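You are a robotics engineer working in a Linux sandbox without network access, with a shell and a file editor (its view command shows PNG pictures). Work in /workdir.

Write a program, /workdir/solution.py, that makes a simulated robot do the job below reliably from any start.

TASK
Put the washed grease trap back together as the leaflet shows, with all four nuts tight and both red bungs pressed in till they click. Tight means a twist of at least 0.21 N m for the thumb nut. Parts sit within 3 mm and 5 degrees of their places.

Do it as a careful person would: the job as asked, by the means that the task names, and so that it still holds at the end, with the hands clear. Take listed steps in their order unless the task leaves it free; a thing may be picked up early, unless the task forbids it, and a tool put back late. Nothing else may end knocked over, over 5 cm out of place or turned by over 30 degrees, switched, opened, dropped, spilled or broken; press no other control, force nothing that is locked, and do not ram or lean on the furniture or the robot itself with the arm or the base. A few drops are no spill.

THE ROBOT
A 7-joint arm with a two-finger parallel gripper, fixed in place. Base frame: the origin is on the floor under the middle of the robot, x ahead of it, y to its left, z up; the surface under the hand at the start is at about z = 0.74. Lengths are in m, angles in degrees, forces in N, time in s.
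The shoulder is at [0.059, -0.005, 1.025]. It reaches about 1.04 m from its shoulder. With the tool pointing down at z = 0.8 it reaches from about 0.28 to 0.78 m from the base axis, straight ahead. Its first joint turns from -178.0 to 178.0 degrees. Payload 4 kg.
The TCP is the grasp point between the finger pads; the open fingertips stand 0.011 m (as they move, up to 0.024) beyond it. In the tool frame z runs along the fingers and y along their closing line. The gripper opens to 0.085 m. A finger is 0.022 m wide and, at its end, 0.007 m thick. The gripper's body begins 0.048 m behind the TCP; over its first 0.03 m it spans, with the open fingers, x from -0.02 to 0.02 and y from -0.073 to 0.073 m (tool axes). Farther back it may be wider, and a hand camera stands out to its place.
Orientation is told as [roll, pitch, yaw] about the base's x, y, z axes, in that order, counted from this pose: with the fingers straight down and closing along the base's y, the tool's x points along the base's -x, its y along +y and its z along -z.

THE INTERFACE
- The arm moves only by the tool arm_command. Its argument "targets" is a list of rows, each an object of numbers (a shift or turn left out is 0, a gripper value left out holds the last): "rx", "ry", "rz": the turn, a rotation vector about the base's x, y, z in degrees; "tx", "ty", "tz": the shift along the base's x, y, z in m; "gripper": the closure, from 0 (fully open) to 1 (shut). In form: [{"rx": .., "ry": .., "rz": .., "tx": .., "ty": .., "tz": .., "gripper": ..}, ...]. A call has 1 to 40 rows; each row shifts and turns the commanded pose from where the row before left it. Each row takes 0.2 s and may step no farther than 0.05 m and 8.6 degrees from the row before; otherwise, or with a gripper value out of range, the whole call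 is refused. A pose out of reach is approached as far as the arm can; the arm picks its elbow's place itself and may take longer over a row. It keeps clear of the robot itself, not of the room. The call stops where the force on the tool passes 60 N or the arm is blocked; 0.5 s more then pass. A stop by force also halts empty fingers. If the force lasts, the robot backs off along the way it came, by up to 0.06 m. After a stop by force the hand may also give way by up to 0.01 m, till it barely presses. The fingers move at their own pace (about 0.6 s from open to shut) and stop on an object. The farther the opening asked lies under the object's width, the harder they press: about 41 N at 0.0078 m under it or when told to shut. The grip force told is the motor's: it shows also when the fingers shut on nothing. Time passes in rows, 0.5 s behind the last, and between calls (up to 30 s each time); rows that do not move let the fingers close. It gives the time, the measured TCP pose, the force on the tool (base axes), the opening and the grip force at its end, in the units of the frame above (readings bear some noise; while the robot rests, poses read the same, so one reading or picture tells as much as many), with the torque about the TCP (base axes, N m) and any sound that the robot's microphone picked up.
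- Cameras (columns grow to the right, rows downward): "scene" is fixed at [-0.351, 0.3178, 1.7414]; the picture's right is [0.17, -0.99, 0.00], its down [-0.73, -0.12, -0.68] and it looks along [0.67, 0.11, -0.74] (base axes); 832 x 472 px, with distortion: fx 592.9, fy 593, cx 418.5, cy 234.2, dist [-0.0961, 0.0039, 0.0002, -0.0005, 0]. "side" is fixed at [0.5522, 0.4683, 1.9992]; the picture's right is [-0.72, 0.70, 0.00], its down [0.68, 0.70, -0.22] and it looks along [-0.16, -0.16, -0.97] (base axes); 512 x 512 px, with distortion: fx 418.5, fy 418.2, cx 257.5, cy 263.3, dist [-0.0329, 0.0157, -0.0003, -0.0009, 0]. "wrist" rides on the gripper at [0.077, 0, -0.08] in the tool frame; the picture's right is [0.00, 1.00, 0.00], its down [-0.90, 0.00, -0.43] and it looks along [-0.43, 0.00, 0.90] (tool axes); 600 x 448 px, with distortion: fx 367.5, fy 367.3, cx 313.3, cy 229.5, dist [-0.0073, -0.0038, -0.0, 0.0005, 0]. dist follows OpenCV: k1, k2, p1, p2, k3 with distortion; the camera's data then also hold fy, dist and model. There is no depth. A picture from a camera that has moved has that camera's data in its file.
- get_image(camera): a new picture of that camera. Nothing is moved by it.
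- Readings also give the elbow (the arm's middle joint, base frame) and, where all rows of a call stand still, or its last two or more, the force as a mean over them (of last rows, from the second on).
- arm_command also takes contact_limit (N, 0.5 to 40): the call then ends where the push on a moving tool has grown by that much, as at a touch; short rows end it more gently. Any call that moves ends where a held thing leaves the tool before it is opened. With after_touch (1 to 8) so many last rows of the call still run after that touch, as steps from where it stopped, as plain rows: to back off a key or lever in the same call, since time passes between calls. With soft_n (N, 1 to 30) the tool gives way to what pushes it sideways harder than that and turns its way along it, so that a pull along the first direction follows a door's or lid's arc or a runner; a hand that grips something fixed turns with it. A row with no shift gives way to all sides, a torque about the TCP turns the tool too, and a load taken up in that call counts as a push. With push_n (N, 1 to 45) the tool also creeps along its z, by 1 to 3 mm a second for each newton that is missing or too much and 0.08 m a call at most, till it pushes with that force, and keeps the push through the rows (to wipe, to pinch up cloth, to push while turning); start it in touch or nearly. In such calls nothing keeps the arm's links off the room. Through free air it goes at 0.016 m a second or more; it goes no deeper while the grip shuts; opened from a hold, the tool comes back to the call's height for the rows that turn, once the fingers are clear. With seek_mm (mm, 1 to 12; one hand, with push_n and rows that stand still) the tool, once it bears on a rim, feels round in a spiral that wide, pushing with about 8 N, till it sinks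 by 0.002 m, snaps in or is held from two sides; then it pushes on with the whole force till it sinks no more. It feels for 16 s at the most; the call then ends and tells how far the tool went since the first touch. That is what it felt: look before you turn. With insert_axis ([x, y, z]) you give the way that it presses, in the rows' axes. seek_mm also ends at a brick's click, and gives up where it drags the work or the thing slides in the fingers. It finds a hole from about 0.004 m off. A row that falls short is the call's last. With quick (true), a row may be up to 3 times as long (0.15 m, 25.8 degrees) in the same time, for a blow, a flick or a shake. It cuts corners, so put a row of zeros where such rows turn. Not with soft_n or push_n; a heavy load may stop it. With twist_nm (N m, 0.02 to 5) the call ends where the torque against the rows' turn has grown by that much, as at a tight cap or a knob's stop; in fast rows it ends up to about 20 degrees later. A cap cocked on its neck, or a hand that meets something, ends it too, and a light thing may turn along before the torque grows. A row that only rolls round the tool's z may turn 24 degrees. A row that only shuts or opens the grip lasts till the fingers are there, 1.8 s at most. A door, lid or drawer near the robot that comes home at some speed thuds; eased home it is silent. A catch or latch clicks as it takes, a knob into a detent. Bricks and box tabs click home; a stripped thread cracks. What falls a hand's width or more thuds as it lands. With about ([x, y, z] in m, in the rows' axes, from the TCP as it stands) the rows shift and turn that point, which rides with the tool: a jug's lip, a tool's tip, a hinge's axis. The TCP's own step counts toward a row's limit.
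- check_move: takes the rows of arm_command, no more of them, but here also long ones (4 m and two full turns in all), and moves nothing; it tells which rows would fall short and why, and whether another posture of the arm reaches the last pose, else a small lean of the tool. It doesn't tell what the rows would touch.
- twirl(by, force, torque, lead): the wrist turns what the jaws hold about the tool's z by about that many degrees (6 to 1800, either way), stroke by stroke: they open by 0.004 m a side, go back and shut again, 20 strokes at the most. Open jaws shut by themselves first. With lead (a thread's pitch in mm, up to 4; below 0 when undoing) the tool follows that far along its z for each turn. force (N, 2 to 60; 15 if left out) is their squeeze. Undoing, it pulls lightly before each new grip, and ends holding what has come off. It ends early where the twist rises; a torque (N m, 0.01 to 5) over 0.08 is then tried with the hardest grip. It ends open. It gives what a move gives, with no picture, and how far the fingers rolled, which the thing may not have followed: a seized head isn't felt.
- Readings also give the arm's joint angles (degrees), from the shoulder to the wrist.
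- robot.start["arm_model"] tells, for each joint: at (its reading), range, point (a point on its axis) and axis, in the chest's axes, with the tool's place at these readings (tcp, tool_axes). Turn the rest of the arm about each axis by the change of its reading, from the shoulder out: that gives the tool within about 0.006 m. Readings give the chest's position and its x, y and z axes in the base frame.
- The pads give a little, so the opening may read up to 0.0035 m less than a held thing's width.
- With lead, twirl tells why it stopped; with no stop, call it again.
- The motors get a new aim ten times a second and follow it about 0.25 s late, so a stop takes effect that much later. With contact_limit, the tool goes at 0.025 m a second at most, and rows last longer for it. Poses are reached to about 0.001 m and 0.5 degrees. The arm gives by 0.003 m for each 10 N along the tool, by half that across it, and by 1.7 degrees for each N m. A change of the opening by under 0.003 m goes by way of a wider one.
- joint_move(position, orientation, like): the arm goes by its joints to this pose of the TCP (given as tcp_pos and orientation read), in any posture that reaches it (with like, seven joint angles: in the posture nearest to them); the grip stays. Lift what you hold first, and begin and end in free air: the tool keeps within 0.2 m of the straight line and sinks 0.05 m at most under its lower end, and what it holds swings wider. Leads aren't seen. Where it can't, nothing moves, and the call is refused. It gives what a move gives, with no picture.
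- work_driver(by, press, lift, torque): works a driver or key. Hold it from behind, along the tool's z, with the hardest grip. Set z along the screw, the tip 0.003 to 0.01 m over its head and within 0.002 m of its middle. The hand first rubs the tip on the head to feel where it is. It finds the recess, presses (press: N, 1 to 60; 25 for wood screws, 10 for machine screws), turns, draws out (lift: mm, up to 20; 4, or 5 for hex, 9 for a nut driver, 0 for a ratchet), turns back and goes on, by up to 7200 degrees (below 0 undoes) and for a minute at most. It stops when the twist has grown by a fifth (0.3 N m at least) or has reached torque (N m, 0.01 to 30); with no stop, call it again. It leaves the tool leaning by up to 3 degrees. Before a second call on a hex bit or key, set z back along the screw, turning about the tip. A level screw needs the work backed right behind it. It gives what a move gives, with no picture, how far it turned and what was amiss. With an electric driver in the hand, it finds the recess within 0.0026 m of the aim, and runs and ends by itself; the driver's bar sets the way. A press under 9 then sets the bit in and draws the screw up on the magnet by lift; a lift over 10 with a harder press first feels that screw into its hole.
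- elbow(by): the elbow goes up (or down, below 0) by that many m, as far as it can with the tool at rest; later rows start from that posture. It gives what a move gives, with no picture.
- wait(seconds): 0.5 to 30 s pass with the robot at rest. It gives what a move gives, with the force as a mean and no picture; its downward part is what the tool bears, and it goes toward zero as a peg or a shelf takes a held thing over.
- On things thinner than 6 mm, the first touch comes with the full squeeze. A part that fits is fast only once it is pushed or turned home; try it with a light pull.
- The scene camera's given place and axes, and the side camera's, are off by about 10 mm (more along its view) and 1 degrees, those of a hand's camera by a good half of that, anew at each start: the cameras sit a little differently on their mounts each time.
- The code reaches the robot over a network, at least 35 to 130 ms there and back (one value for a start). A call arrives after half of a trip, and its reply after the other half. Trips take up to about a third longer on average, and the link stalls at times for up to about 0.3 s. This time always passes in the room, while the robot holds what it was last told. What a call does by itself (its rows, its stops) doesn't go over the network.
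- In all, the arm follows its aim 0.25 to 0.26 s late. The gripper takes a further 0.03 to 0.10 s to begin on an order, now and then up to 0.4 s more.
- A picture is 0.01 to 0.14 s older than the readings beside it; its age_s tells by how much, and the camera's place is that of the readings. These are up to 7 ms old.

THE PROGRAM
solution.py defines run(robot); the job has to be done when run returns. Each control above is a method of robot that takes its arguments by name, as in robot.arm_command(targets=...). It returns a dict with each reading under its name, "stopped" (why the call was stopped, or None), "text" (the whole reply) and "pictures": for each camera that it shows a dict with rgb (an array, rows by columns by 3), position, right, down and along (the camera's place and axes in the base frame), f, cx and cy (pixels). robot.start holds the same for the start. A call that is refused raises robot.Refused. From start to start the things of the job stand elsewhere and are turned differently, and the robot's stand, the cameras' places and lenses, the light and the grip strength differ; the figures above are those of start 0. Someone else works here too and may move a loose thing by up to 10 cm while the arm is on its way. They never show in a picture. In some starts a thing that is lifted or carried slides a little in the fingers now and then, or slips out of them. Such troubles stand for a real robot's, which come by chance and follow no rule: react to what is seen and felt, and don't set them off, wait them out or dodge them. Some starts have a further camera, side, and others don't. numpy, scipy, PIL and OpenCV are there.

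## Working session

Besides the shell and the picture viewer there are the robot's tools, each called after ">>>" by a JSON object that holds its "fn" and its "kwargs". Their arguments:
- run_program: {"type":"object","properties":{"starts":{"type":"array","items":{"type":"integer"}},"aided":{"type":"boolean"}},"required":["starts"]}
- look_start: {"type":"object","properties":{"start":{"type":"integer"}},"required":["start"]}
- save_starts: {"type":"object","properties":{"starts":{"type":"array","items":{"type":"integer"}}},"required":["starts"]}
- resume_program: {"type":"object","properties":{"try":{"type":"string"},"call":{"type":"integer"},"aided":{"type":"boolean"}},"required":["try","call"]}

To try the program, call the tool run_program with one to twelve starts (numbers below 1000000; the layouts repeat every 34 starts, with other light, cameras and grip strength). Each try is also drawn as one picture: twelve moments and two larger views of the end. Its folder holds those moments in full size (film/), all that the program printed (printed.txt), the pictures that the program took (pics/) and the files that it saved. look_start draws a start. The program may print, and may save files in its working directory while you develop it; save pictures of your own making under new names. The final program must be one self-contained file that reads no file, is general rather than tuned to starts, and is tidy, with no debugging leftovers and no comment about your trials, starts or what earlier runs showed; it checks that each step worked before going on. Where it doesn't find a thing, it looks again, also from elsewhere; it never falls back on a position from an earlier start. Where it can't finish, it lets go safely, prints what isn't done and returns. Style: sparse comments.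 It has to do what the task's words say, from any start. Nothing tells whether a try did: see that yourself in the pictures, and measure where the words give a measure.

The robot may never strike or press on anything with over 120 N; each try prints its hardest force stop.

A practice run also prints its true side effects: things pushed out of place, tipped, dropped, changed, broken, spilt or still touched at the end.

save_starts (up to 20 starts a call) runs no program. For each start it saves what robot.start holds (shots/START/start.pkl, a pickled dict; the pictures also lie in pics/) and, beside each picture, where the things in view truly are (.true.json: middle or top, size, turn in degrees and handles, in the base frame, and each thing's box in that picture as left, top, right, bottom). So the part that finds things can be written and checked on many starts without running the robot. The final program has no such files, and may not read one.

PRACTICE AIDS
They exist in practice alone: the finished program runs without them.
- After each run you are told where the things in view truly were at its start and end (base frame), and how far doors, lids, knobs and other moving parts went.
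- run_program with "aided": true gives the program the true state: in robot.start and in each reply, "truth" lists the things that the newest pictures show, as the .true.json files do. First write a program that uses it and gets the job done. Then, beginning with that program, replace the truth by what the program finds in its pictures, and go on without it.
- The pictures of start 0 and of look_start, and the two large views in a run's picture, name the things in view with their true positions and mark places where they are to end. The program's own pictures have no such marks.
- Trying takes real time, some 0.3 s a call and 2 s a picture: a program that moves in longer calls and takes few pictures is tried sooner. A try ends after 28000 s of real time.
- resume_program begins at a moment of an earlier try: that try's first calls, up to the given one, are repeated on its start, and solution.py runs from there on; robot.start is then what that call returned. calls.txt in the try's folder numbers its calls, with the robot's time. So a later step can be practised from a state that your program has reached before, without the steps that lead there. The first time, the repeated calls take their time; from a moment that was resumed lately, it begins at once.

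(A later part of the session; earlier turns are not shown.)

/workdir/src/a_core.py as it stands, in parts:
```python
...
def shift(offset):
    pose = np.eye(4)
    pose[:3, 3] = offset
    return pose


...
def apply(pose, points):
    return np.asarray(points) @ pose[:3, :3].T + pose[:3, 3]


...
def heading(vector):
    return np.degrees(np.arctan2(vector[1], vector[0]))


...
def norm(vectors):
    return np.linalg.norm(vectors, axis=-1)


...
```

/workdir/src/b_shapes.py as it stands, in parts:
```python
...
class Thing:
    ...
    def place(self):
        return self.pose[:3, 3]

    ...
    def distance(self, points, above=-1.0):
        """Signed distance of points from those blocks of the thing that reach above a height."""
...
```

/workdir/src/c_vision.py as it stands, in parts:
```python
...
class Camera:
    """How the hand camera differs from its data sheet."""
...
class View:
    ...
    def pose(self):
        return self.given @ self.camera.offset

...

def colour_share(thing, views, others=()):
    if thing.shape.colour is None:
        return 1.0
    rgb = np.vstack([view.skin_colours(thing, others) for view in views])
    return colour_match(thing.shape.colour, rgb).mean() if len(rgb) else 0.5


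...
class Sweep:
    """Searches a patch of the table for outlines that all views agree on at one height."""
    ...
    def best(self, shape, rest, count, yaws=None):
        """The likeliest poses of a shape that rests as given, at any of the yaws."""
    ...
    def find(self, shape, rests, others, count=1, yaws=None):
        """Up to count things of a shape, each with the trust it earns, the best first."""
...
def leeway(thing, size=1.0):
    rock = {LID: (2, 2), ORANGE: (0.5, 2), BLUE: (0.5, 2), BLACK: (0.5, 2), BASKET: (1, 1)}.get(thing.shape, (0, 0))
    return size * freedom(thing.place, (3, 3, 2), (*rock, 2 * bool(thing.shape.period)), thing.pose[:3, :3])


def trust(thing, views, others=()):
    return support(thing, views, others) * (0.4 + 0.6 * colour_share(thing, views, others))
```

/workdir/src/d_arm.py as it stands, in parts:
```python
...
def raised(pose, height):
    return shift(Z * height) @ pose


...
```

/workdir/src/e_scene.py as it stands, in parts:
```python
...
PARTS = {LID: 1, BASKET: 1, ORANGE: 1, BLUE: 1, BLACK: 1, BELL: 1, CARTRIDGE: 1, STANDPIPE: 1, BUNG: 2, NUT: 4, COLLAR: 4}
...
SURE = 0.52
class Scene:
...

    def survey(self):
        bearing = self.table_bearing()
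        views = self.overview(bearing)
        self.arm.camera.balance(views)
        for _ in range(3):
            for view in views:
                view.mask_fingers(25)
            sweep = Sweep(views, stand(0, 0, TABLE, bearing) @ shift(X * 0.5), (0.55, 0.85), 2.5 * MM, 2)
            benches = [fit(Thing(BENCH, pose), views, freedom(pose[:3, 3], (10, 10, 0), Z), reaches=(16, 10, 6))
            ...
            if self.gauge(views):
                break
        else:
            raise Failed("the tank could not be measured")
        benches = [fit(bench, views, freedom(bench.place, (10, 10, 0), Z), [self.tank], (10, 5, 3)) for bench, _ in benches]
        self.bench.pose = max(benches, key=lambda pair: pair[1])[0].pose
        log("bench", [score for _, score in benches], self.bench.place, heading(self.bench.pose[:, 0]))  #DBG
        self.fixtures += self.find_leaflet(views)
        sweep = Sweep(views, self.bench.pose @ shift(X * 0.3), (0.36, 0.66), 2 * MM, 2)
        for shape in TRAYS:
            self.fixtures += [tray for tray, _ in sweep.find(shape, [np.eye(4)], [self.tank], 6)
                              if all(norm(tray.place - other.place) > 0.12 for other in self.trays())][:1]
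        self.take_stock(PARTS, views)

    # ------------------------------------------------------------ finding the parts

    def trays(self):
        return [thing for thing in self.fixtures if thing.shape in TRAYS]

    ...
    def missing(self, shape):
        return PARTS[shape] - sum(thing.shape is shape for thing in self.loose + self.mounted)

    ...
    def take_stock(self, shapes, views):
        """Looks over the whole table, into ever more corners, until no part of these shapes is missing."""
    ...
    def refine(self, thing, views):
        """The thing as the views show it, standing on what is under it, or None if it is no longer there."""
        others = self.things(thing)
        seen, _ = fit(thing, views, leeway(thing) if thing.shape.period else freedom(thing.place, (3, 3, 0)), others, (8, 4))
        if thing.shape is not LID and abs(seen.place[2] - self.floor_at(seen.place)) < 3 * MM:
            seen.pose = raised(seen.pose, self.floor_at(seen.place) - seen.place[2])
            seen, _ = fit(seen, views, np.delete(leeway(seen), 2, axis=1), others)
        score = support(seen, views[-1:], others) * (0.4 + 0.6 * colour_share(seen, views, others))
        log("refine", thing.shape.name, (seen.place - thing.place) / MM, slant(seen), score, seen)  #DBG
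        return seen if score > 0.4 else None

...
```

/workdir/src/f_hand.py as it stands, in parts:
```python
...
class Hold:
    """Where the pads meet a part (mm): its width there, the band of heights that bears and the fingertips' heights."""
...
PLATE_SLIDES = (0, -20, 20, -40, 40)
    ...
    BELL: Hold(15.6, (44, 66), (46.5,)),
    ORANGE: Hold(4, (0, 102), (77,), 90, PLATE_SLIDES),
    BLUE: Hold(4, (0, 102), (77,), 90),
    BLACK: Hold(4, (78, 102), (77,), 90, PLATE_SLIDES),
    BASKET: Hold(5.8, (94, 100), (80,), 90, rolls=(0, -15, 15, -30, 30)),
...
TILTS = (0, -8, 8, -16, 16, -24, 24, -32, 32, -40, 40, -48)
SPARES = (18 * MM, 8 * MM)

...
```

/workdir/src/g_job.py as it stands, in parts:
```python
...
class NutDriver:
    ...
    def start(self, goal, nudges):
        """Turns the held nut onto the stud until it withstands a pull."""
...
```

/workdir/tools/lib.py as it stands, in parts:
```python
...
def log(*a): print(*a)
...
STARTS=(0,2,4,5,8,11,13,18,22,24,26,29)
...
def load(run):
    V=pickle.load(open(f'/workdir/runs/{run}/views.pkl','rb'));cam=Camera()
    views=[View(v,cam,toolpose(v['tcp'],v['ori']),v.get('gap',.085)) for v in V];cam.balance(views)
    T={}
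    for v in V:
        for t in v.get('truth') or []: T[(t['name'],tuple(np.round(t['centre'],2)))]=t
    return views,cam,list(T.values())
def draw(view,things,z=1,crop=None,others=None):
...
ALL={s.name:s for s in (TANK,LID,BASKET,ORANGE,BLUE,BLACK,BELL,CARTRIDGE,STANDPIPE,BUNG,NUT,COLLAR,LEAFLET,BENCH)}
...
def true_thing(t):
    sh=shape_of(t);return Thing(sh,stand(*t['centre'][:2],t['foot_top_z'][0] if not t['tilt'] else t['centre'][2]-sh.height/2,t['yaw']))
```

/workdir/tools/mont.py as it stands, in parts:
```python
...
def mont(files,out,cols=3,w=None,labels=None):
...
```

```bash
cd /workdir && cat src/z_debug.py tools/build.py tools/lib.py tools/tab.py tools/mont.py; cat /tmp/plan.py; cat /tmp/reach.py; ls runs | tail -20; ls start0/pics
```

```text
# ================= debug layer
import pickle, time, traceback, base64
class D: robot=None; job=None; calls=0; views=[]; truth=[]; t=0; snaps=[]; pic=None; f=None; hist=[]
RESUME=None
def _true(th):
    c=[t for t in D.truth if th.shape.name.split()[0] in t['name'].split()]
    if not c: return '<?>'
    t=min(c,key=lambda t:norm(th.middle-t['centre']));e=(th.middle-t['centre'])*1000
    return '<err %.1f %.1f %.1f t%d>'%(*e,t['tilt']) if norm(e)<60 else '<far>'
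def _fmt(a):
    if isinstance(a,Thing): return _true(a)
    if isinstance(a,(float,np.floating)): return '%.3g'%a if abs(a)>=.1 else '%.3f'%a
    if isinstance(a,(list,tuple,np.ndarray)): return '['+' '.join(_fmt(x) for x in a)+']'
    return str(a)
def log(*a): print('%d v%d %.0fs'%(D.calls,len(D.views)-1,D.t),*map(_fmt,a))
def trace(arm,rows,limits):
    r=arm.reading
    D.f.write('%d %.1f n%d %s p%s miss%s %s F%s T%s g%.1f/%.0f j%s %s %s\n'%(D.calls,r['t'],len(rows),limits or '',r['tcp_pos'],np.round((arm.pose[:3,3]-arm.aim[:3,3])*1000,1),np.round(turn_between(arm.aim,arm.pose),1),arm.force,r['torque'],arm.gap*1000,r['grip_force'],np.round(r['joint angles']).astype(int),arm.heard,r['stopped'] or ''))
    s=r['stopped'] or ''
    if arm.heard or (s and 'changed by as much' not in s): log('!!',arm.heard,s[:150],arm.force,arm.gap*1000)
def _dump(L): return [(t.shape.name,TRAYS.index(t.shape) if t.shape in TRAYS else 0,t.pose) for t in L if t]
def _load(L):
    S={s.name:s for s in (*PARTS,TANK,LEAFLET,BENCH)}
    return [Thing(TRAYS[i] if n=='tray' else S[n],p) for n,i,p in L]
def keep(arm,view):
    h=D.job.hand
    D.views.append(dict({k:v for k,v in D.pic.items() if k!='rgb'},call=D.calls,tool=view.tool,gap=view.gap,things=_dump(D.job.scene.things()),truth=D.truth,held=h.shape and (h.shape.name,h.grip)))
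def snapshot(job):
    s=job.scene
    D.snaps.append(dict(call=D.calls,tank=s.tank.pose,fixtures=_dump(s.fixtures),loose=_dump(s.loose),mounted=_dump(s.mounted),left=len(job.steps),offset=job.arm.camera.offset,white=job.arm.camera.white,aim=job.arm.aim,asked=job.arm.asked_gap,model=D.robot.start['arm_model']))
class Spy:
    def __init__(s,r): s.r=r;s.start=dict(r.start);s.Refused=r.Refused
    def __getattr__(s,n):
        def f(**k):
            r=getattr(s.r,n)(**k);D.calls+=1;D.t=r.get('t',D.t)
            if r.get('truth'): D.truth=r['truth'];D.hist.append((D.calls,D.t,r.get('tcp_pos'),r.get('orientation'),r.get('finger_gap'),r['truth']))
            if n=='get_image': D.pic=r['pictures'][k['camera']]
            return r
        return f
_init=Job.__init__
def _spy_init(self,robot): D.job=self;_init(self,robot)
Job.__init__=_spy_init
_run=run
def run(robot):
    D.robot=Spy(robot);D.f=open('trace.txt','w');t0=time.time()
    try:
        if RESUME:
            st=pickle.loads(base64.b64decode(RESUME));D.calls=st['call'];D.robot.start=dict(D.robot.wait(seconds=.5),arm_model=st['model'])
            def survey(s):
                a=s.arm;a.camera.offset,a.camera.white,a.aim,a.asked_gap=st['offset'],st['white'],st['aim'],st['asked']
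                s.tank=Thing(TANK,st['tank']);s.fixtures,s.loose,s.mounted=(_load(st[k]) for k in ('fixtures','loose','mounted'));s.bench=s.fixtures[0];s.look()
            Scene.survey=survey;steps=leaflet_steps
            globals()['leaflet_steps']=lambda tank:steps(tank)[-st['left']:][:st.get('count',99)]
        _run(D.robot)
    except Exception: log('EXC',traceback.format_exc())
    D.f.close();c=D.job.arm.camera
    pickle.dump(dict(views=D.views,snaps=D.snaps,offset=c.offset,white=c.white,hist=D.hist),open('log.pkl','wb'))
    print('.'*2600);log('END left',len(D.job.steps or []),'real',time.time()-t0,'cpu',time.process_time())
import glob,sys
def text(debug=False):
    t=''.join(open(f).read() for f in sorted(glob.glob('/workdir/src/[a-y]_*.py')))
    if debug: return t+'\n\n'+open('/workdir/src/z_debug.py').read()
    return ''.join(l for l in t.splitlines(True) if '#DBG' not in l).rstrip()+'\n'
if __name__=='__main__':
    open(sys.argv[2] if len(sys.argv)>2 else '/workdir/solution.py','w').write(text(len(sys.argv)>1 and sys.argv[1]=='debug'))
import sys,pickle,time,glob
sys.path.insert(0,'/workdir/tools')
from mont import mont
for _f in sorted(glob.glob('/workdir/src/[a-y]_*.py')): exec(compile(open(_f).read(),_f,'exec'))
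def log(*a): print(*a)
np.set_printoptions(precision=3,suppress=True,linewidth=170)
STARTS=(0,2,4,5,8,11,13,18,22,24,26,29)
def toolpose(p,o):
    T=shift(p);T[:3,:3]=Rotation.from_euler('xyz',o,degrees=True).as_matrix();return T@FINGERS_DOWN
def load(run):
    V=pickle.load(open(f'/workdir/runs/{run}/views.pkl','rb'));cam=Camera()
    views=[View(v,cam,toolpose(v['tcp'],v['ori']),v.get('gap',.085)) for v in V];cam.balance(views)
    T={}
    for v in V:
        for t in v.get('truth') or []: T[(t['name'],tuple(np.round(t['centre'],2)))]=t
    return views,cam,list(T.values())
def draw(view,things,z=1,crop=None,others=None):
    im=view.rgb[...,::-1].astype(np.uint8).copy(); im[view.free==0]//=2; im[view.free==0,0]+=60
    lo=np.zeros(2,int)
    if crop is not None:
        u=view.pixels(view.outline(things[0])[0]);c=(u.min(0)+u.max(0))/2;h=(u.max(0)-u.min(0)).max()/2+15
        lo=np.clip(c-h,0,(560,400)).astype(int);hi=np.clip(c+h,lo+30,view.size).astype(int);im=im[lo[1]:hi[1],lo[0]:hi[0]];z=crop/max(hi-lo)
    im=cv2.resize(im,None,fx=z,fy=z,interpolation=cv2.INTER_CUBIC)
    for t in things:
        if not len(t.shape.edges): continue
        ok=view.visible_edges(t,[o for o in (things if others is None else others) if o is not t])
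        for q in view.pixels(view.outline(t)[0])[ok]: cv2.circle(im,tuple(np.round(((q-lo+.5)*z-.5)*16).astype(int)),14,(255,0,255),-1,cv2.LINE_AA,4)
    return im
def he(cam): return np.r_[cam.offset[:3,3]*1000,turn_between(np.eye(4),cam.offset)]
ALL={s.name:s for s in (TANK,LID,BASKET,ORANGE,BLUE,BLACK,BELL,CARTRIDGE,STANDPIPE,BUNG,NUT,COLLAR,LEAFLET,BENCH)}
def shape_of(t):
    return next(s for n,s in ALL.items() if n.split()[0] in t['name'].split())
def true_thing(t):
    sh=shape_of(t);return Thing(sh,stand(*t['centre'][:2],t['foot_top_z'][0] if not t['tilt'] else t['centre'][2]-sh.height/2,t['yaw']))
import json,glob,pickle,numpy as np
def things(s):
    T={}
    for f in glob.glob(f'shots/{s}/pics/*.true.json'):
        for t in json.load(open(f))['things']:
            T[(t['name'],tuple(t['centre']))]=t
    return list(T.values())
if __name__=='__main__':
  names=set()
  for s in range(36):
    T=things(s); d=pickle.load(open(f'shots/{s}/start.pkl','rb'))
    def g(n):
        r=[t for t in T if n in t['name']]
        if not r: return '-'
        t=r[0]; return '%.2f,%.2f,%.3f y%d t%d'%(*t['centre'][:2],t['foot_top_z'][0],t['yaw'],t['tilt'])
    rs=[np.hypot(t['centre'][0]-.06,t['centre'][1]) for t in T]
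    print(s,'tcp',np.round(d['tcp_pos'],2),d['orientation'][2],'sh%.2f'%d['chest position'][2],'|T',g('tank'),'|L',g(' lid'),'|B',g('basket'),'|bl',g('blue'),'r %.2f-%.2f'%(min(rs),max(rs)),'f%d'%d['pictures']['wrist']['f'],d['pictures']['wrist']['rgb'].shape[:2])
    for t in T: names.add((t['name'],tuple(t['size']),tuple(k for k in t if k!='box')))
  for n in sorted(names): print(n)
import sys,cv2,numpy as np
def mont(files,out,cols=3,w=None,labels=None):
    ims=[cv2.imread(f) if isinstance(f,str) else f for f in files]
    if w: ims=[cv2.resize(i,(w,int(i.shape[0]*w/i.shape[1])),interpolation=cv2.INTER_AREA if w<i.shape[1] else cv2.INTER_CUBIC) for i in ims]
    H=max(i.shape[0] for i in ims);W=max(i.shape[1] for i in ims)
    rows=(len(ims)+cols-1)//cols
    o=np.zeros((rows*H,cols*W,3),np.uint8)
    for k,i in enumerate(ims):
        i=np.ascontiguousarray(i)
        if i.ndim==2: i=cv2.cvtColor(i,cv2.COLOR_GRAY2BGR)
        l=labels[k] if labels else (files[k][-32:] if isinstance(files[k],str) else '')
        cv2.putText(i,str(l),(3,12),0,0.4,(0,0,0),3);cv2.putText(i,str(l),(3,12),0,0.4,(0,255,255),1)
        o[k//cols*H:k//cols*H+i.shape[0],k%cols*W:k%cols*W+i.shape[1]]=i
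    cv2.imwrite(out,o)
if __name__=='__main__':
    mont(sys.argv[4:],sys.argv[1],int(sys.argv[2]),int(sys.argv[3]) or None)
import sys;sys.path.insert(0,'/workdir/tools')
import lib
from lib import *
lib.log=lambda *a:None
BE=pickle.load(open('v/bench.pkl','rb'));W=pickle.load(open('v/worlds.pkl','rb'))
class R: pass
for s in STARTS:
    r=R();r.start=pickle.load(open(f'shots/{s}/start.pkl','rb'));j=Job(r);sc=j.scene
    T=[Thing(TRAYS[i] if n=='tray' else ALL[n],p) for n,i,p in W[s]]
    sc.tank=T[0];sc.tank.pose[2,3]=TABLE;sc.bench=Thing(BENCH,BE[s]);sc.fixtures=[sc.bench]+[t for t in T if t.shape in TRAYS or (t.shape is LEAFLET and s not in(24,29))];sc.loose=[t for t in T if t.shape in PARTS]
    for t in sc.loose:
        if t.shape is not LID: t.pose[2,3]=sc.floor_at(t.place)
    o=f'{s}:';t0=time.time()
    for seat in leaflet_steps(sc.tank):
        res=[]
        for p in [t for t in sc.loose if t.shape is seat.shape]:
            c=j.hand.plan(p,seat);res.append((c[0],j.hand.kind,p))
        if not res: o+=' none';continue
        c,k,p=min(res,key=lambda x:x[0]);o+=' %s %.0f(%d%s)'%(seat.shape.name[:3],c,k[0],',r%d'%k[3] if k[3] else ',s%d'%(k[2]*1000) if k[2] else '')
        if not np.isfinite(c): o+='[via %.0f]'%j.hand.plan(p,j.hand.free_seats(p.shape)[0])[0] if j.hand.free_seats(p.shape) else '[nospot]'
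        sc.loose.remove(p);sc.mounted.append(Thing(seat.shape,seat.pose))
    print(o,'t%.0f'%(time.time()-t0))
import sys;sys.path.insert(0,'/workdir/tools')
import lib
from lib import *
from tab import things
class R: pass
for s in range(34):
    r=R();r.start=pickle.load(open(f'shots/{s}/start.pkl','rb'));a=Arm(r);T=[true_thing(t) for t in things(s)]
    tank=next(t for t in T if t.shape is TANK);o=f'{s}: '
    def need(sh,P,hs):
        h=HOLDS[sh];K=grid(range(-48,49,4),h.tips[:1],(0,-25,25,-50,50) if len(h.slides)>1 else (0,),h.rolls)
        G=np.array([h.grasp(*k) for k in K]);d=np.max([a.posture(raised(P@G,x))[0] for x in hs],0);return '%d(%d)'%(d.min()*1000,K[d.argmin()][0])
    for seat in leaflet_steps(tank)[3:7]:
        t=[t for t in T if t.shape is seat.shape]
        o+=' %s %s>%s'%(seat.shape.name[:3],need(seat.shape,t[0].pose,(0,.012)) if t else '?',need(seat.shape,seat.pose,(0,.093)))
    st=apply(tank.pose,np.c_[STUDS,np.zeros(4)]*MM)
    print(o,' stud %d'%(1000*norm((st-a.shoulder)[:,:2]).max()),'near',[int(1000*tank.distance(t.middle)) for t in T if t.shape in (NUT,COLLAR,STANDPIPE,CARTRIDGE,BELL) and tank.distance(t.middle)<.06])
003_start6
004_start1
005_start1
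006_start1
007_start1
008_start1
009_start1
010_start1
011_start0
011_start11
011_start13
011_start18
011_start2
011_start22
011_start24
011_start26
011_start29
011_start4
011_start5
011_start8
000_scene.json
000_scene.png
000_side.json
000_side.png
000_wrist.json
000_wrist.png
```

View /workdir/start0/pics/000_scene.png

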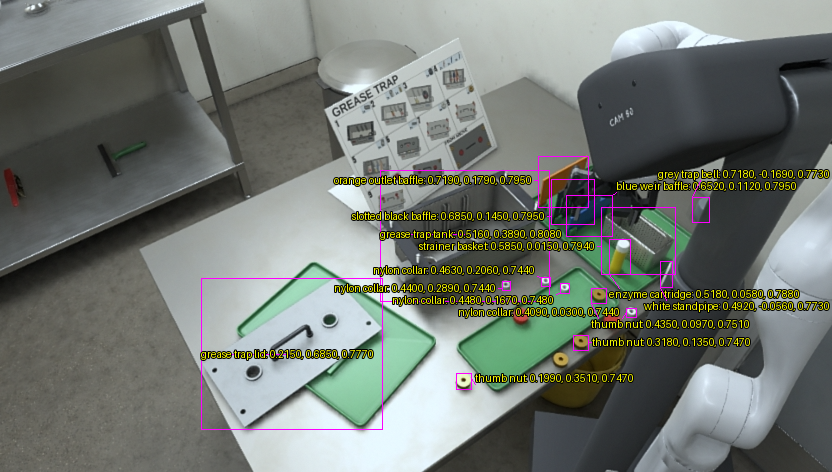

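```bash
cd /workdir && python3 - <<'E'
import re
p='src/f_hand.py';s=open(p).read()
s=s.replace('''    ORANGE: Hold(4, (0, 102), (77,), 90, PLATE_SLIDES),
    BLUE: Hold(4, (0, 102), (77,), 90),
    BLACK: Hold(4, (78, 102), (77,), 90, PLATE_SLIDES),''','''    ORANGE: Hold(4, (0, 102), (77, 84), 90, PLATE_SLIDES),
    BLUE: Hold(4, (0, 102), (77, 84, 89.5), 90),
    BLACK: Hold(4, (78, 102), (77, 84, 89.5), 90, PLATE_SLIDES),''')
s=s.replace("SPARES = (18 * MM, 8 * MM)","SPARES = (18 * MM, 7 * MM)")
open(p,'w').write(s)
E
cp /tmp/plan.py tools/plan.py; cp /tmp/reach.py tools/reach.py; git init -q 2>/dev/null; printf 'runs\nshots\nv\nstart*\n__pycache__\n' > .gitignore; git add -A >/dev/null 2>&1; git commit -qm draft 2>&1 | tail -1; python3 tools/build.py debug && python3 tools/plan.py 2>&1 | cut -c1-330
```

```text
bash: line 74: git: command not found
0: sta 2(0) car 0(0) bel 1(0) ora 3(-8) blu 13(0) bla 7(0,s-40) bas 1(0) lid 1(0) col 4(0) col 8(32) col 14(0) col 24(32) nut 6(0) nut 10(8) nut 13(0) nut 35(32) bun 2(0) bun 4(8) t14
2: sta 2(0) car 2(-16) bel 5(-32) ora 3(-8) blu 14(-8) bla 7(0,s40) bas 2(-8) lid 6(-8,r-15) col 5(-16) col 2(0) col 3(-8) col 2(0) nut 41(40) nut 45(40) nut inf(40)[via inf] nut inf(40)[via inf] bun 3(8) bun 6(-24) t14
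4: sta 2(-8) car 0(0) bel 1(-8) ora 4(-8) blu 13(0) bla 7(0,s-40) bas 2(0) lid 3(0,r15) col 2(0) col 2(0) col 7(-24) col 12(16) nut 11(8) nut 46(-24) nut 20(24) nut inf(24)[via 47] bun 0(0) bun 5(8) t9
5: sta 6(-32) car 4(-24) bel 0(0) ora inf(0)[via inf] blu 13(0) bla 8(-8,s40) bas 1(0) lid 3(-16) col 2(0) col 12(40) col 29(32) col inf(32)[via inf] nut 6(0) nut 24(-32) nut inf(-32)[via inf] nut inf(-32)[via inf] bun 2(0) bun 2(0) t21
8: sta 2(0) car 0(0) bel 4(-24) ora inf(-24)[via 7] blu 13(0) bla 8(-8,s40) bas 1(0) lid 2(-8) col 2(0) col 9(16) col 10(0) col 13(-8) nut 7(0) nut 12(-8) nut 20(-32) nut 13(-8) bun 2(0) bun 7(-24) t9
11: sta 2(0) car 2(-16) bel 0(0) ora 3(-8) blu 13(0) bla 7(0,s-40) bas 1(0) lid 0(0) col 5(8) col 6(16) col 6(16) col inf(16)[via inf] nut 9(8) nut 37(32) nut 30(24) nut inf(24)[via inf] bun 4(8) bun 4(8) t15
13: sta 3(-16) car 1(-8) bel 3(-24) ora inf(-24)[via 2] blu 15(-16) bla 7(0,s-40) bas 2(0) lid 1(-8) col 2(0) col 2(0) col 6(-24) col 6(-24) nut 6(0) nut 21(-32) nut 8(8) nut 24(-32) bun 2(8) bun 3(-16) t2
18: sta 3(-16) car 3(-24) bel 2(-16) ora inf(-16)[via inf] blu 13(0) bla 7(0,s40) bas 1(0) lid 3(-24) col 2(0) col 3(0) col 5(-24) col 8(24) nut 6(0) nut 21(-32) nut 6(0) nut inf(0)[via inf] bun 0(0) bun 6(16) t6
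22: sta 1(0) car 1(-8) bel 0(0) ora 4(-8) blu 38(-32) bla inf(-32)[via 5] bas inf(-32)[via 0] lid 1(-8) col 8(-32) col 8(-32) col 4(0) col 5(8) nut 24(-40) nut 8(8) nut 46(-32) nut 11(8) bun 6(-16) bun 2(0) t3
24: sta 3(-8) car 0(0) bel 0(0) ora 6(-24) blu 13(0) bla 7(0,s40) bas 5(0,r15) lid 0(0) col 5(-16) col 5(-16) col 3(8) col 4(0) nut 18(-32) nut 6(0) nut inf(8)[via 2] nut 8(8) bun 1(-8) bun 2(0) t2
26: sta 1(0) car 2(-16) bel 0(0) ora 7(-32) blu 15(-16) bla 10(-16,s40) bas 7(-16,r-15) lid 4(0,r15) col 6(-24) col 21(40) col 3(0) col 8(0) nut 20(-32) nut 8(0) nut inf(0)[via 3] nut 12(0) bun 6(-24) bun 3(-8) t4
Traceback (most recent call last):
  File "/workdir/tools/plan.py", line 17, in <module>
    c=j.hand.plan(p,seat);res.append((c[0],j.hand.kind,p))
                                           ^^^^^^^^^^^
AttributeError: 'Hand' object has no attribute 'kind'
```

>>> {"fn": "run_program", "kwargs": {"starts": [1], "aided": true}}

```text
start 1: the program ran to its end; ended at 67 s after 25 calls; force stops 0; side effects: none; picture: runs/012_start1/film.png
truly, at the start (base frame, m): grease trap tank middle [0.562, 0.001, 0.808], turned 67.0 degrees; strainer basket middle [0.415, -0.298, 0.794], turned -4.0 degrees; slotted black baffle middle [0.545, -0.303, 0.795], turned -4.0 degrees; blue weir baffle middle [0.498, -0.3, 0.795], turned -4.0 degrees; orange outlet baffle middle [0.593, -0.306, 0.795], turned -4.0 degrees; enzyme cartridge middle [0.473, -0.535, 0.784], turned 94.0 degrees; white standpipe middle [0.415, -0.43, 0.777], turned 71.0 degrees; grey trap bell middle [0.322, -0.321, 0.777], turned -60.0 degrees; grease trap lid middle [0.619, 0.363, 0.777], turned -166.0 degrees; nylon collar middle [0.379, -0.064, 0.748], turned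 -38.0 degrees; nylon collar middle [0.307, -0.113, 0.748], turned 52.0 degrees; nylon collar middle [0.332, 0.08, 0.748], turned 165.0 degrees; nylon collar middle [0.372, -0.014, 0.748], turned -127.0 degrees; thumb nut middle [0.271, -0.042, 0.747], turned 150.0 degrees; thumb nut middle [0.325, 0.038, 0.751], turned 13.0 degrees; thumb nut middle [0.282, 0.22, 0.747], turned -47.0 degrees
truly, at the end (base frame, m): grease trap tank middle [0.562, 0.001, 0.808], turned 67.0 degrees; strainer basket middle [0.415, -0.298, 0.794], turned -4.0 degrees; slotted black baffle middle [0.545, -0.303, 0.795], turned -4.0 degrees; blue weir baffle middle [0.498, -0.3, 0.795], turned -4.0 degrees; orange outlet baffle middle [0.593, -0.306, 0.795], turned -4.0 degrees; enzyme cartridge middle [0.473, -0.535, 0.784], turned 94.0 degrees; white standpipe middle [0.415, -0.43, 0.777], turned 71.0 degrees; grey trap bell middle [0.322, -0.321, 0.777], turned -60.0 degrees; grease trap lid middle [0.619, 0.363, 0.777], turned -166.0 degrees; nylon collar middle [0.379, -0.064, 0.748], turned -38.0 degrees; nylon collar middle [0.307, -0.113, 0.748], turned 52.0 degrees; nylon collar middle [0.332, 0.08, 0.748], turned 165.0 degrees; nylon collar middle [0.372, -0.014, 0.748], turned -127.0 degrees; thumb nut middle [0.271, -0.042, 0.747], turned 150.0 degrees; thumb nut middle [0.325, 0.038, 0.751], turned 13.0 degrees; thumb nut middle [0.282, 0.22, 0.747], turned -47.0 degrees
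................................................................................................................................................................................................................................................................................................................................................................................................................................................................................................................................................................................................................................................................................................................................................................................................................................................................................................................................................................................................................................................................................................................................................................................................................................................................................................................................................................................................................................................................................................................................................................................................................................................................................................................................................................................................................................................................................................................................................................................................................................................................................................................................................................................................................................................................................................................................................................................................................................................................................................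.........................................................
25 v11 67s END left 18 real 68.6 cpu 17.5
```

```bash
cd /workdir && grep -v '^\.\.\.\.' runs/012_start1/printed.txt | cut -c1-220
```

```text
23 v10 47s gauge 0.735 [0.574 0.177] [0.563 0.001 0.74] [-3.44 -2.08 -1.35]
23 v10 47s bench [0.732 0.616 0.616] [0.247 0.003 0.74] -0.169
23 v10 47s leaflet [0.583 0.309 0.302 0.691 0.181 0.192]
23 v10 47s spot lid [0.62 0.364 0.756] 0.739
23 v10 47s spot basket [0.411 -0.296 0.746] 0.84
23 v10 47s spot orange baffle [0.593 -0.307 0.745] 0.744
23 v10 47s spot blue baffle [0.498 -0.301 0.746] 0.705
23 v10 47s spot black baffle [0.665 0.023 0.752] 0.615
23 v10 47s spot bell [0.322 -0.321 0.743] 0.719
23 v10 47s spot cartridge [0.473 -0.535 0.741] 0.737
23 v10 47s spot standpipe [0.415 -0.43 0.745] 0.767
23 v10 47s spot bung [0.268 0.059 0.741] 0.757
23 v10 47s spot bung [0.384 0.112 0.745] 0.724
23 v10 47s spot nut [0.374 -0.12 0.745] 0.855
23 v10 47s spot nut [0.325 0.038 0.745] 0.821
23 v10 47s spot nut [0.271 -0.042 0.741] 0.697
23 v10 47s spot nut [0.283 0.219 0.743] 0.632
23 v10 47s spot collar [0.372 -0.014 0.744] 0.863
23 v10 47s spot collar [0.379 -0.064 0.744] 0.819
23 v10 47s spot collar [0.332 0.080 0.745] 0.78
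23 v10 47s spot collar [0.307 -0.113 0.745] 0.779
23 v10 47s ===== standpipe
23 v10 47s plan standpipe 1.95 [0.000 0.040 0.000 0.000] 0.050
25 v11 67s EXC Traceback (most recent call last):
  File "solution.py", line 1682, in run
    _run(D.robot)
    ~~~~^^^^^^^^^
  File "solution.py", line 1626, in run
    Job(robot).do()
    ~~~~~~~~~~~~~^^
  File "solution.py", line 1616, in do
    self.work()
    ~~~~~~~~~^^
  File "solution.py", line 1621, in work
    self.mount(self.steps[0])
    ~~~~~~~~~~^^^^^^^^^^^^^^^
  File "solution.py", line 1592, in mount
    self.fetch(seat)
    ~~~~~~~~~~^^^^^^
  File "solution.py", line 1567, in fetch
    if not hand.pick(thing, grasp, opening):
           ~~~~~~~~~^^^^^^^^^^^^^^^^^^^^^^^
  File "solution.py", line 1263, in pick
    seen = scene.refine(thing, views)
  File "solution.py", line 1109, in refine
    log("refine", thing.shape.name, (seen.place - thing.place) / MM, slant(seen), score, seen)  #DBG
                                                                     ~~~~~^^^^^^
  File "solution.py", line 60, in slant
    return np.degrees(np.arccos(np.clip(pose[2, 2], -1, 1)))
                                        ~~~~^^^^^^
TypeError: 'Thing' object is not subscriptable

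25 v11 67s END left 18 real 68.6 cpu 17.5
```

```bash
cd /workdir && sed -i 's/slant(seen),/slant(seen.pose),/' src/e_scene.py src/g_job.py && cat >> tools/lib.py <<'E'
def undump(L): return [Thing(TRAYS[i] if n=='tray' else ALL[n],p) for n,i,p in L]
class Run:
    def __init__(s,name):
        s.dir=glob.glob(f'/workdir/runs/{name}*')[0] if '_' not in name else f'/workdir/runs/{name}'
        s.L=pickle.load(open(s.dir+'/log.pkl','rb'));s.cam=Camera();s.cam.offset,s.cam.white=s.L['offset'],s.L['white'];s.M=s.L['views']
        s.files=sorted(glob.glob(s.dir+'/pics/*_wrist.png'),key=lambda f:int(f.split('/')[-1].split('_')[0]))[-len(s.M):]
    def view(s,i):
        m=s.M[i];rgb=cv2.imread(s.files[i])[...,::-1]
        return View(dict(m,rgb=rgb),s.cam,m['tool'],m['gap'])
    def things(s,i): return undump(s.M[i]['things'])
    def held(s,i):
        h=s.M[i]['held'];return [Thing(ALL[h[0]],s.M[i]['tool']@h[1])] if h else []
E
cat > /tmp/t1.py <<'E'
import sys;sys.path.insert(0,'/workdir/tools')
from lib import *
r=Run('012');V=[r.view(i) for i in range(11)];T=r.things(11)
bench=[t for t in T if t.shape is BENCH][0]
others=[t for t in T if t.shape in (TANK,BENCH,LEAFLET,LID,BASKET,ORANGE,BLUE) or t.shape in TRAYS]
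sw=Sweep(V,bench.pose@shift(X*.32),(.38,.66),2*MM,2)
for p in sw.best(BLACK,shift(Z*.004),15): print(p[:3,3],heading(p[:,0]),colour_share(Thing(BLACK,p),V,others))
for t,s in sw.find(BLACK,[shift(Z*.004)],others,5): print(t.place,s)
o=[t for t in T if t.shape is ORANGE][0]
for d in (-95,-47.5,47.5,95):
    t=Thing(BLACK,o.pose@shift(X*d*MM));t,_=fit(t,V,leeway(t),others);print(d,t.place,trust(t,V,others),colour_share(t,V,others))
mont([draw(v,T) for v in V[:6]],'v/a.png',3,500)
E
rm -f v/a.png; python3 /tmp/t1.py
```

```text
[ 0.594 -0.302  0.744] 175.0941906086314 0.0
[ 0.643 -0.034  0.744] 156.14682218757878 0.5
[ 0.631 -0.062  0.744] 156.14682218757878 0.5
[0.667 0.022 0.744] 156.14682218757878 0.5
[ 0.655 -0.006  0.744] 156.14682218757878 0.5
[ 0.542 -0.302  0.744] 175.0941906086314 0.89474785
[ 0.735 -0.086  0.744] -0.16896728610542208 0.0
[ 0.495 -0.25   0.744] 4.567874819157737 0.0
[0.499 0.062 0.744] 156.14682218757878 0.16847444
[0.284 0.247 0.744] -0.16896728610542208 0.0
[ 0.414 -0.309  0.744] 175.0941906086314 0.5
[ 0.418 -0.286  0.744] 175.0941906086314 0.5
[0.415 0.011 0.744] -0.16896728610542208 0.5
[ 0.446 -0.274  0.744] 175.0941906086314 0.0
[0.289 0.583 0.744] -0.16896728610542208 0.0
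[0.665 0.023 0.752] 0.614608667366734
[ 0.641 -0.033  0.752] 0.6120402772231216
[ 0.653 -0.005  0.752] 0.6111278750357176
[ 0.629 -0.061  0.752] 0.6102251162617262
[ 0.545 -0.303  0.745] 0.5993791254126818
-95 [ 0.687 -0.312  0.744] 0.002791505656190949 0.0
-47.5 [ 0.636 -0.308  0.745] 0.03220791539399776 0.0
47.5 [ 0.545 -0.303  0.745] 0.5961336146454903 0.9149578
95 [ 0.498 -0.301  0.747] 0.18757073063493546 0.015916858
```

View /workdir/v/a.png

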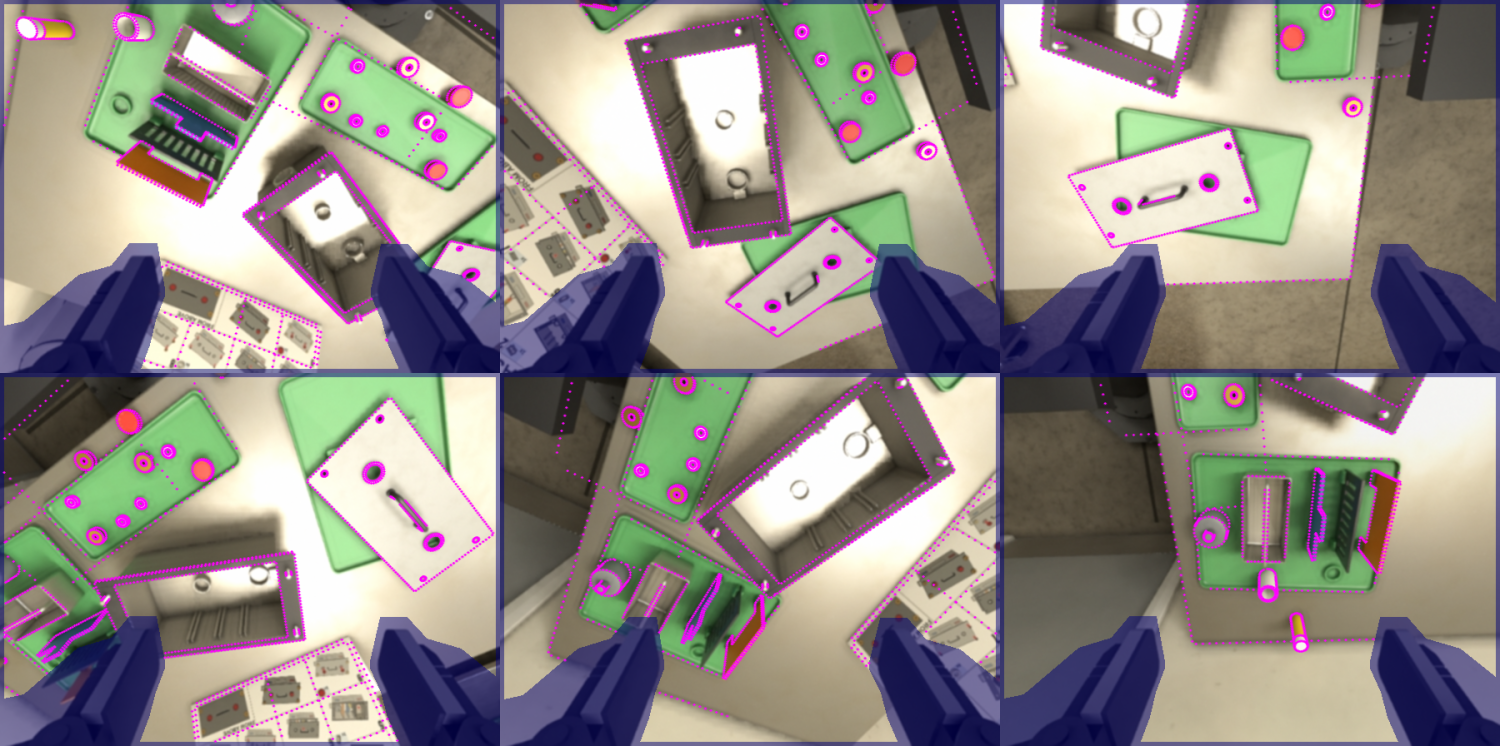

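```bash
cd /workdir && python3 - <<'E'
p='src/c_vision.py';s=open(p).read()
s=s.replace('''def colour_share(thing, views, others=()):''','''def colour_share(thing, views, others=(), unseen=0.0):''')
s=s.replace("if len(rgb) else 0.5","if len(rgb) else unseen")
open(p,'w').write(s)
p='src/e_scene.py';s=open(p).read()
s=s.replace("colour_share(seen, views, others))","colour_share(seen, views, others, 0.8))")
s=s.replace('''        sweep = Sweep(views, self.bench.pose @ shift(X * 0.3), (0.36, 0.66), 2 * MM, 2)
        for shape in TRAYS:
            self.fixtures += [tray for tray, _ in sweep.find(shape, [np.eye(4)], [self.tank], 6)
                              if all(norm(tray.place - other.place) > 0.12 for other in self.trays())][:1]
        self.take_stock(PARTS, views)
''','''        self.take_stock(PARTS, views)
        self.find_trays(views)
''')
s=s.replace('''    def survey(self):''','''    def find_trays(self, views):
        sweep = Sweep(views, self.bench.pose @ shift(X * 0.3), (0.36, 0.66), 2 * MM, 2, self.things(self.bench))
        found = [pair for shape in TRAYS for pair in sweep.find(shape, [np.eye(4)], self.things(), 8)]
        for tray, score in sorted(found, key=lambda pair: -pair[1]):
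            if score > 0.3 and all(tray.distance(apply(other.pose, other.shape.skin[:, :3] * 0.9)).min() > 0 for other in self.trays()):
                log("tray", TRAYS.index(tray.shape), tray.place, score)  #DBG
                self.fixtures.append(Thing(tray.shape, raised(tray.pose, TABLE - tray.place[2])))

    def survey(self):''')
open(p,'w').write(s)
E
cat > tools/offsurvey.py <<'E'
import sys;sys.path.insert(0,'/workdir/tools')
import lib
from lib import *
from tab import things
class R: pass
W={}
for s in [int(a) for a in sys.argv[1:]] or STARTS:
    views,cam,_=load(f'011_start{s}')
    r=R();r.start=pickle.load(open(f'shots/{s}/start.pkl','rb'));j=Job(r);sc=j.scene;j.arm.camera=cam
    out=[];lib.log=lambda *a:out.append(a)
    sc.overview=lambda b:views[:6];sc.circle_tank=lambda:views[6:]
    def ex(*a,**k): raise StopIteration
    sc.explore=ex;ts=sc.take_stock
    def t2(*a):
        try: ts(*a)
        except StopIteration: pass
    sc.take_stock=t2
    t0=time.time();sc.survey()
    TT=[true_thing(t) for t in things(s)]
    bad=[(t.shape.name,t.place.round(2)) for t in sc.loose if t.shape is not BUNG and min([norm(t.place-u.place) for u in TT if u.shape is t.shape]+[9])>.006]
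    print(s,'t%.0f'%(time.time()-t0),'missing',[p.name for p in PARTS if sc.missing(p)],'odd',bad,'minscore %.2f'%min(a[3] for a in out if a[0]=='spot' and a[3]>SURE),'trays',[(a[1],round(float(a[3]),2)) for a in out if a[0]=='tray'],'leaf %.2f'%max([a[1] for a in out if a[0]=='leaflet'][0]),flush=True)
    W[s]=[(t.shape.name,TRAYS.index(t.shape) if t.shape in TRAYS else 0,t.pose) for t in sc.things()]
    cv2.imwrite(f'v/s{s}.png',np.hstack([draw(views[i],sc.things()) for i in (0,2,4)]))
    pickle.dump(W[s],open(f'v/w{s}.pkl','wb'))
E
(python3 tools/offsurvey.py 0 2 4 5 8 11 > /tmp/o1 2>&1 & python3 tools/offsurvey.py 13 18 22 24 26 29 > /tmp/o2 2>&1; wait); cat /tmp/o1 /tmp/o2 | cut -c1-300
```

```text
0 t27 missing [] odd [('nut', array([0.27, 0.17, 0.74]))] minscore 0.76 trays [(2, 0.79), (1, 0.79), (0, 0.79), (0, 0.73), (2, 0.7), (2, 0.54), (2, 0.52), (1, 0.49), (0, 0.47), (1, 0.43), (0, 0.36), (1, 0.36)] leaf 0.82
2 t30 missing [] odd [('nut', array([0.31, 0.22, 0.74]))] minscore 0.57 trays [(1, 0.77), (2, 0.75), (0, 0.72), (1, 0.67), (2, 0.57), (2, 0.45), (1, 0.41), (0, 0.4)] leaf 0.68
4 t26 missing [] odd [('nut', array([0.37, 0.25, 0.74]))] minscore 0.72 trays [(2, 0.75), (0, 0.75), (1, 0.72), (2, 0.61), (2, 0.56), (2, 0.47), (2, 0.47), (1, 0.46), (0, 0.41)] leaf 0.79
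5 t26 missing ['nut'] odd [('nut', array([0.43, 0.16, 0.74]))] minscore 0.64 trays [(1, 0.86), (2, 0.8), (0, 0.73), (2, 0.71), (2, 0.67), (2, 0.63), (0, 0.46), (0, 0.41), (0, 0.39), (0, 0.31), (1, 0.3)] leaf 0.75
8 t32 missing [] odd [('nut', array([ 0.53, -0.17,  0.74]))] minscore 0.70 trays [(1, 0.87), (0, 0.83), (0, 0.8), (2, 0.77), (1, 0.68), (2, 0.67), (2, 0.61), (2, 0.52), (0, 0.45), (0, 0.45), (0, 0.45), (1, 0.34)] leaf 0.80
11 t30 missing ['nut'] odd [('nut', array([ 0.16, -0.4 ,  0.74]))] minscore 0.67 trays [(1, 0.85), (0, 0.82), (2, 0.82), (0, 0.79), (2, 0.71), (1, 0.65), (2, 0.65), (2, 0.59), (2, 0.56), (2, 0.56), (0, 0.48), (2, 0.32)] leaf 0.73
13 t28 missing [] odd [('nut', array([0.47, 0.21, 0.74]))] minscore 0.73 trays [(2, 0.82), (0, 0.82), (2, 0.77), (1, 0.75), (1, 0.72), (2, 0.49), (0, 0.45), (1, 0.44), (0, 0.42), (2, 0.42), (0, 0.42), (0, 0.31)] leaf 0.79
18 t27 missing [] odd [('nut', array([0.42, 0.25, 0.74]))] minscore 0.64 trays [(0, 0.83), (2, 0.79), (2, 0.79), (2, 0.74), (1, 0.73), (2, 0.66), (1, 0.49), (2, 0.47), (0, 0.44), (1, 0.44), (0, 0.43), (1, 0.34), (2, 0.32)] leaf 0.80
22 t30 missing [] odd [('nut', array([0.35, 0.17, 0.74]))] minscore 0.66 trays [(0, 0.85), (2, 0.8), (1, 0.74), (2, 0.71), (0, 0.7), (1, 0.64), (2, 0.6), (2, 0.52), (1, 0.37), (0, 0.34)] leaf 0.83
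24 t27 missing [] odd [('nut', array([0.63, 0.36, 0.74]))] minscore 0.68 trays [(1, 0.83), (2, 0.83), (0, 0.8), (2, 0.75), (1, 0.75), (2, 0.7), (0, 0.55), (1, 0.51), (0, 0.5), (2, 0.49), (2, 0.46), (0, 0.44), (0, 0.41), (2, 0.4)] leaf 0.78
26 t29 missing [] odd [('nut', array([ 0.41, -0.09,  0.74]))] minscore 0.69 trays [(1, 0.85), (0, 0.78), (2, 0.74), (0, 0.74), (2, 0.73), (2, 0.65), (0, 0.43)] leaf 0.75
29 t29 missing [] odd [('nut', array([ 0.37, -0.12,  0.74]))] minscore 0.68 trays [(0, 0.82), (1, 0.75), (2, 0.73), (2, 0.69), (2, 0.66), (0, 0.63), (0, 0.43), (1, 0.41)] leaf 0.80
```

```bash
cd /workdir && python3 - <<'E'
p='src/e_scene.py';s=open(p).read()
a=s.index("        for tray, score in sorted(found, key=lambda pair: -pair[1]):");b=s.index("    def survey(self):")
s=s[:a]+'''        for tray, score in sorted(found, key=lambda pair: -pair[1] * pair[0].shape.extent):
            tray.pose = raised(tray.pose, TABLE - tray.place[2])
            floor = apply(tray.pose, tray.shape.skin[:, :3] * 0.6)
            if score > 0.4 and all(other.distance(floor).min() > 0 for other in self.trays()):
                log("tray", TRAYS.index(tray.shape), tray.place, score)  #DBG
                self.fixtures.append(tray)

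'''+s[b:]
open(p,'w').write(s)
E
python3 tools/build.py debug; (python3 tools/offsurvey.py 0 2 4 5 8 11 > /tmp/o1 2>&1 & python3 tools/offsurvey.py 13 18 22 24 26 29 > /tmp/o2 2>&1; wait); cat /tmp/o1 /tmp/o2 | sed 's/odd.*minscore//' | cut -c1-200
```

```text
0 t27 missing []  0.76 trays [(0, 0.79), (1, 0.79), (2, 0.79)] leaf 0.82
2 t27 missing []  0.57 trays [(1, 0.77), (0, 0.72), (2, 0.75)] leaf 0.68
4 t24 missing []  0.72 trays [(0, 0.75), (1, 0.72), (2, 0.75)] leaf 0.79
5 t25 missing ['nut']  0.64 trays [(1, 0.86), (2, 0.8), (2, 0.67)] leaf 0.75
8 t30 missing []  0.70 trays [(1, 0.87), (0, 0.8), (2, 0.77)] leaf 0.80
11 t25 missing ['nut']  0.67 trays [(0, 0.82), (0, 0.79), (2, 0.82)] leaf 0.73
13 t26 missing []  0.73 trays [(0, 0.82), (1, 0.75), (2, 0.77)] leaf 0.79
18 t24 missing []  0.64 trays [(0, 0.83), (1, 0.73), (2, 0.74)] leaf 0.80
22 t26 missing []  0.66 trays [(0, 0.85), (1, 0.74), (2, 0.8)] leaf 0.83
24 t26 missing []  0.68 trays [(1, 0.83), (0, 0.8), (2, 0.75)] leaf 0.78
26 t27 missing []  0.69 trays [(1, 0.85), (0, 0.78), (2, 0.74)] leaf 0.75
29 t25 missing []  0.68 trays [(0, 0.82), (1, 0.75), (2, 0.73)] leaf 0.80
```

>>> {"fn": "run_program", "kwargs": {"starts": [1], "aided": true}}

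```text
start 1: the program ran to its end; ended at 187 s after 98 calls; force stops 0; side effects: trap apron is still touched; picture: runs/013_start1/film.png
truly, at the start (base frame, m): grease trap tank middle [0.562, 0.001, 0.808], turned 67.0 degrees; strainer basket middle [0.415, -0.298, 0.794], turned -4.0 degrees; slotted black baffle middle [0.545, -0.303, 0.795], turned -4.0 degrees; blue weir baffle middle [0.498, -0.3, 0.795], turned -4.0 degrees; orange outlet baffle middle [0.593, -0.306, 0.795], turned -4.0 degrees; enzyme cartridge middle [0.473, -0.535, 0.784], turned 94.0 degrees; white standpipe middle [0.415, -0.43, 0.777], turned 71.0 degrees; grey trap bell middle [0.322, -0.321, 0.777], turned -60.0 degrees; grease trap lid middle [0.619, 0.363, 0.777], turned -166.0 degrees; nylon collar middle [0.379, -0.064, 0.748], turned -38.0 degrees; nylon collar middle [0.307, -0.113, 0.748], turned 52.0 degrees; nylon collar middle [0.332, 0.08, 0.748], turned 165.0 degrees; nylon collar middle [0.372, -0.014, 0.748], turned -127.0 degrees; thumb nut middle [0.271, -0.042, 0.747], turned 150.0 degrees; thumb nut middle [0.325, 0.038, 0.751], turned 13.0 degrees; thumb nut middle [0.282, 0.22, 0.747], turned -47.0 degrees
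truly, at the end (base frame, m): grease trap tank middle [0.562, 0.001, 0.808], turned 67.0 degrees; strainer basket middle [0.415, -0.298, 0.794], turned -4.0 degrees; slotted black baffle middle [0.545, -0.303, 0.795], turned -4.0 degrees; blue weir baffle middle [0.498, -0.3, 0.795], turned -4.0 degrees; orange outlet baffle middle [0.592, -0.307, 0.844], turned -4.0 degrees; enzyme cartridge middle [0.554, -0.018, 0.791], turned 71.0 degrees; white standpipe middle [0.597, 0.082, 0.78], turned 8.0 degrees; grey trap bell middle [0.597, 0.083, 0.812], turned 57.0 degrees; grease trap lid middle [0.619, 0.363, 0.777], turned -166.0 degrees; nylon collar middle [0.379, -0.064, 0.748], turned -38.0 degrees; nylon collar middle [0.307, -0.113, 0.748], turned 52.0 degrees; nylon collar middle [0.332, 0.08, 0.748], turned 165.0 degrees; nylon collar middle [0.372, -0.014, 0.748], turned -127.0 degrees; thumb nut middle [0.271, -0.042, 0.747], turned 150.0 degrees; thumb nut middle [0.325, 0.038, 0.751], turned 13.0 degrees; thumb nut middle [0.282, 0.22, 0.747], turned -47.0 degrees
.....................................................................................................................................................................................................................................................................................................................................................................................................................................................................................................................................................................................................................................................................................................................................................................................................................................................................................................................................................................................................................................................................................................................................................................................................................................................................................................................................................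......................................................................................................................................................................................................................................................................................................................................................................................................................................................................................................................................................................................................................................................................................................................................................................................................................................................................................................................................................................................................................................................................................................................................................................................................
98 v32 187s END left 15 real 182 cpu 17
```

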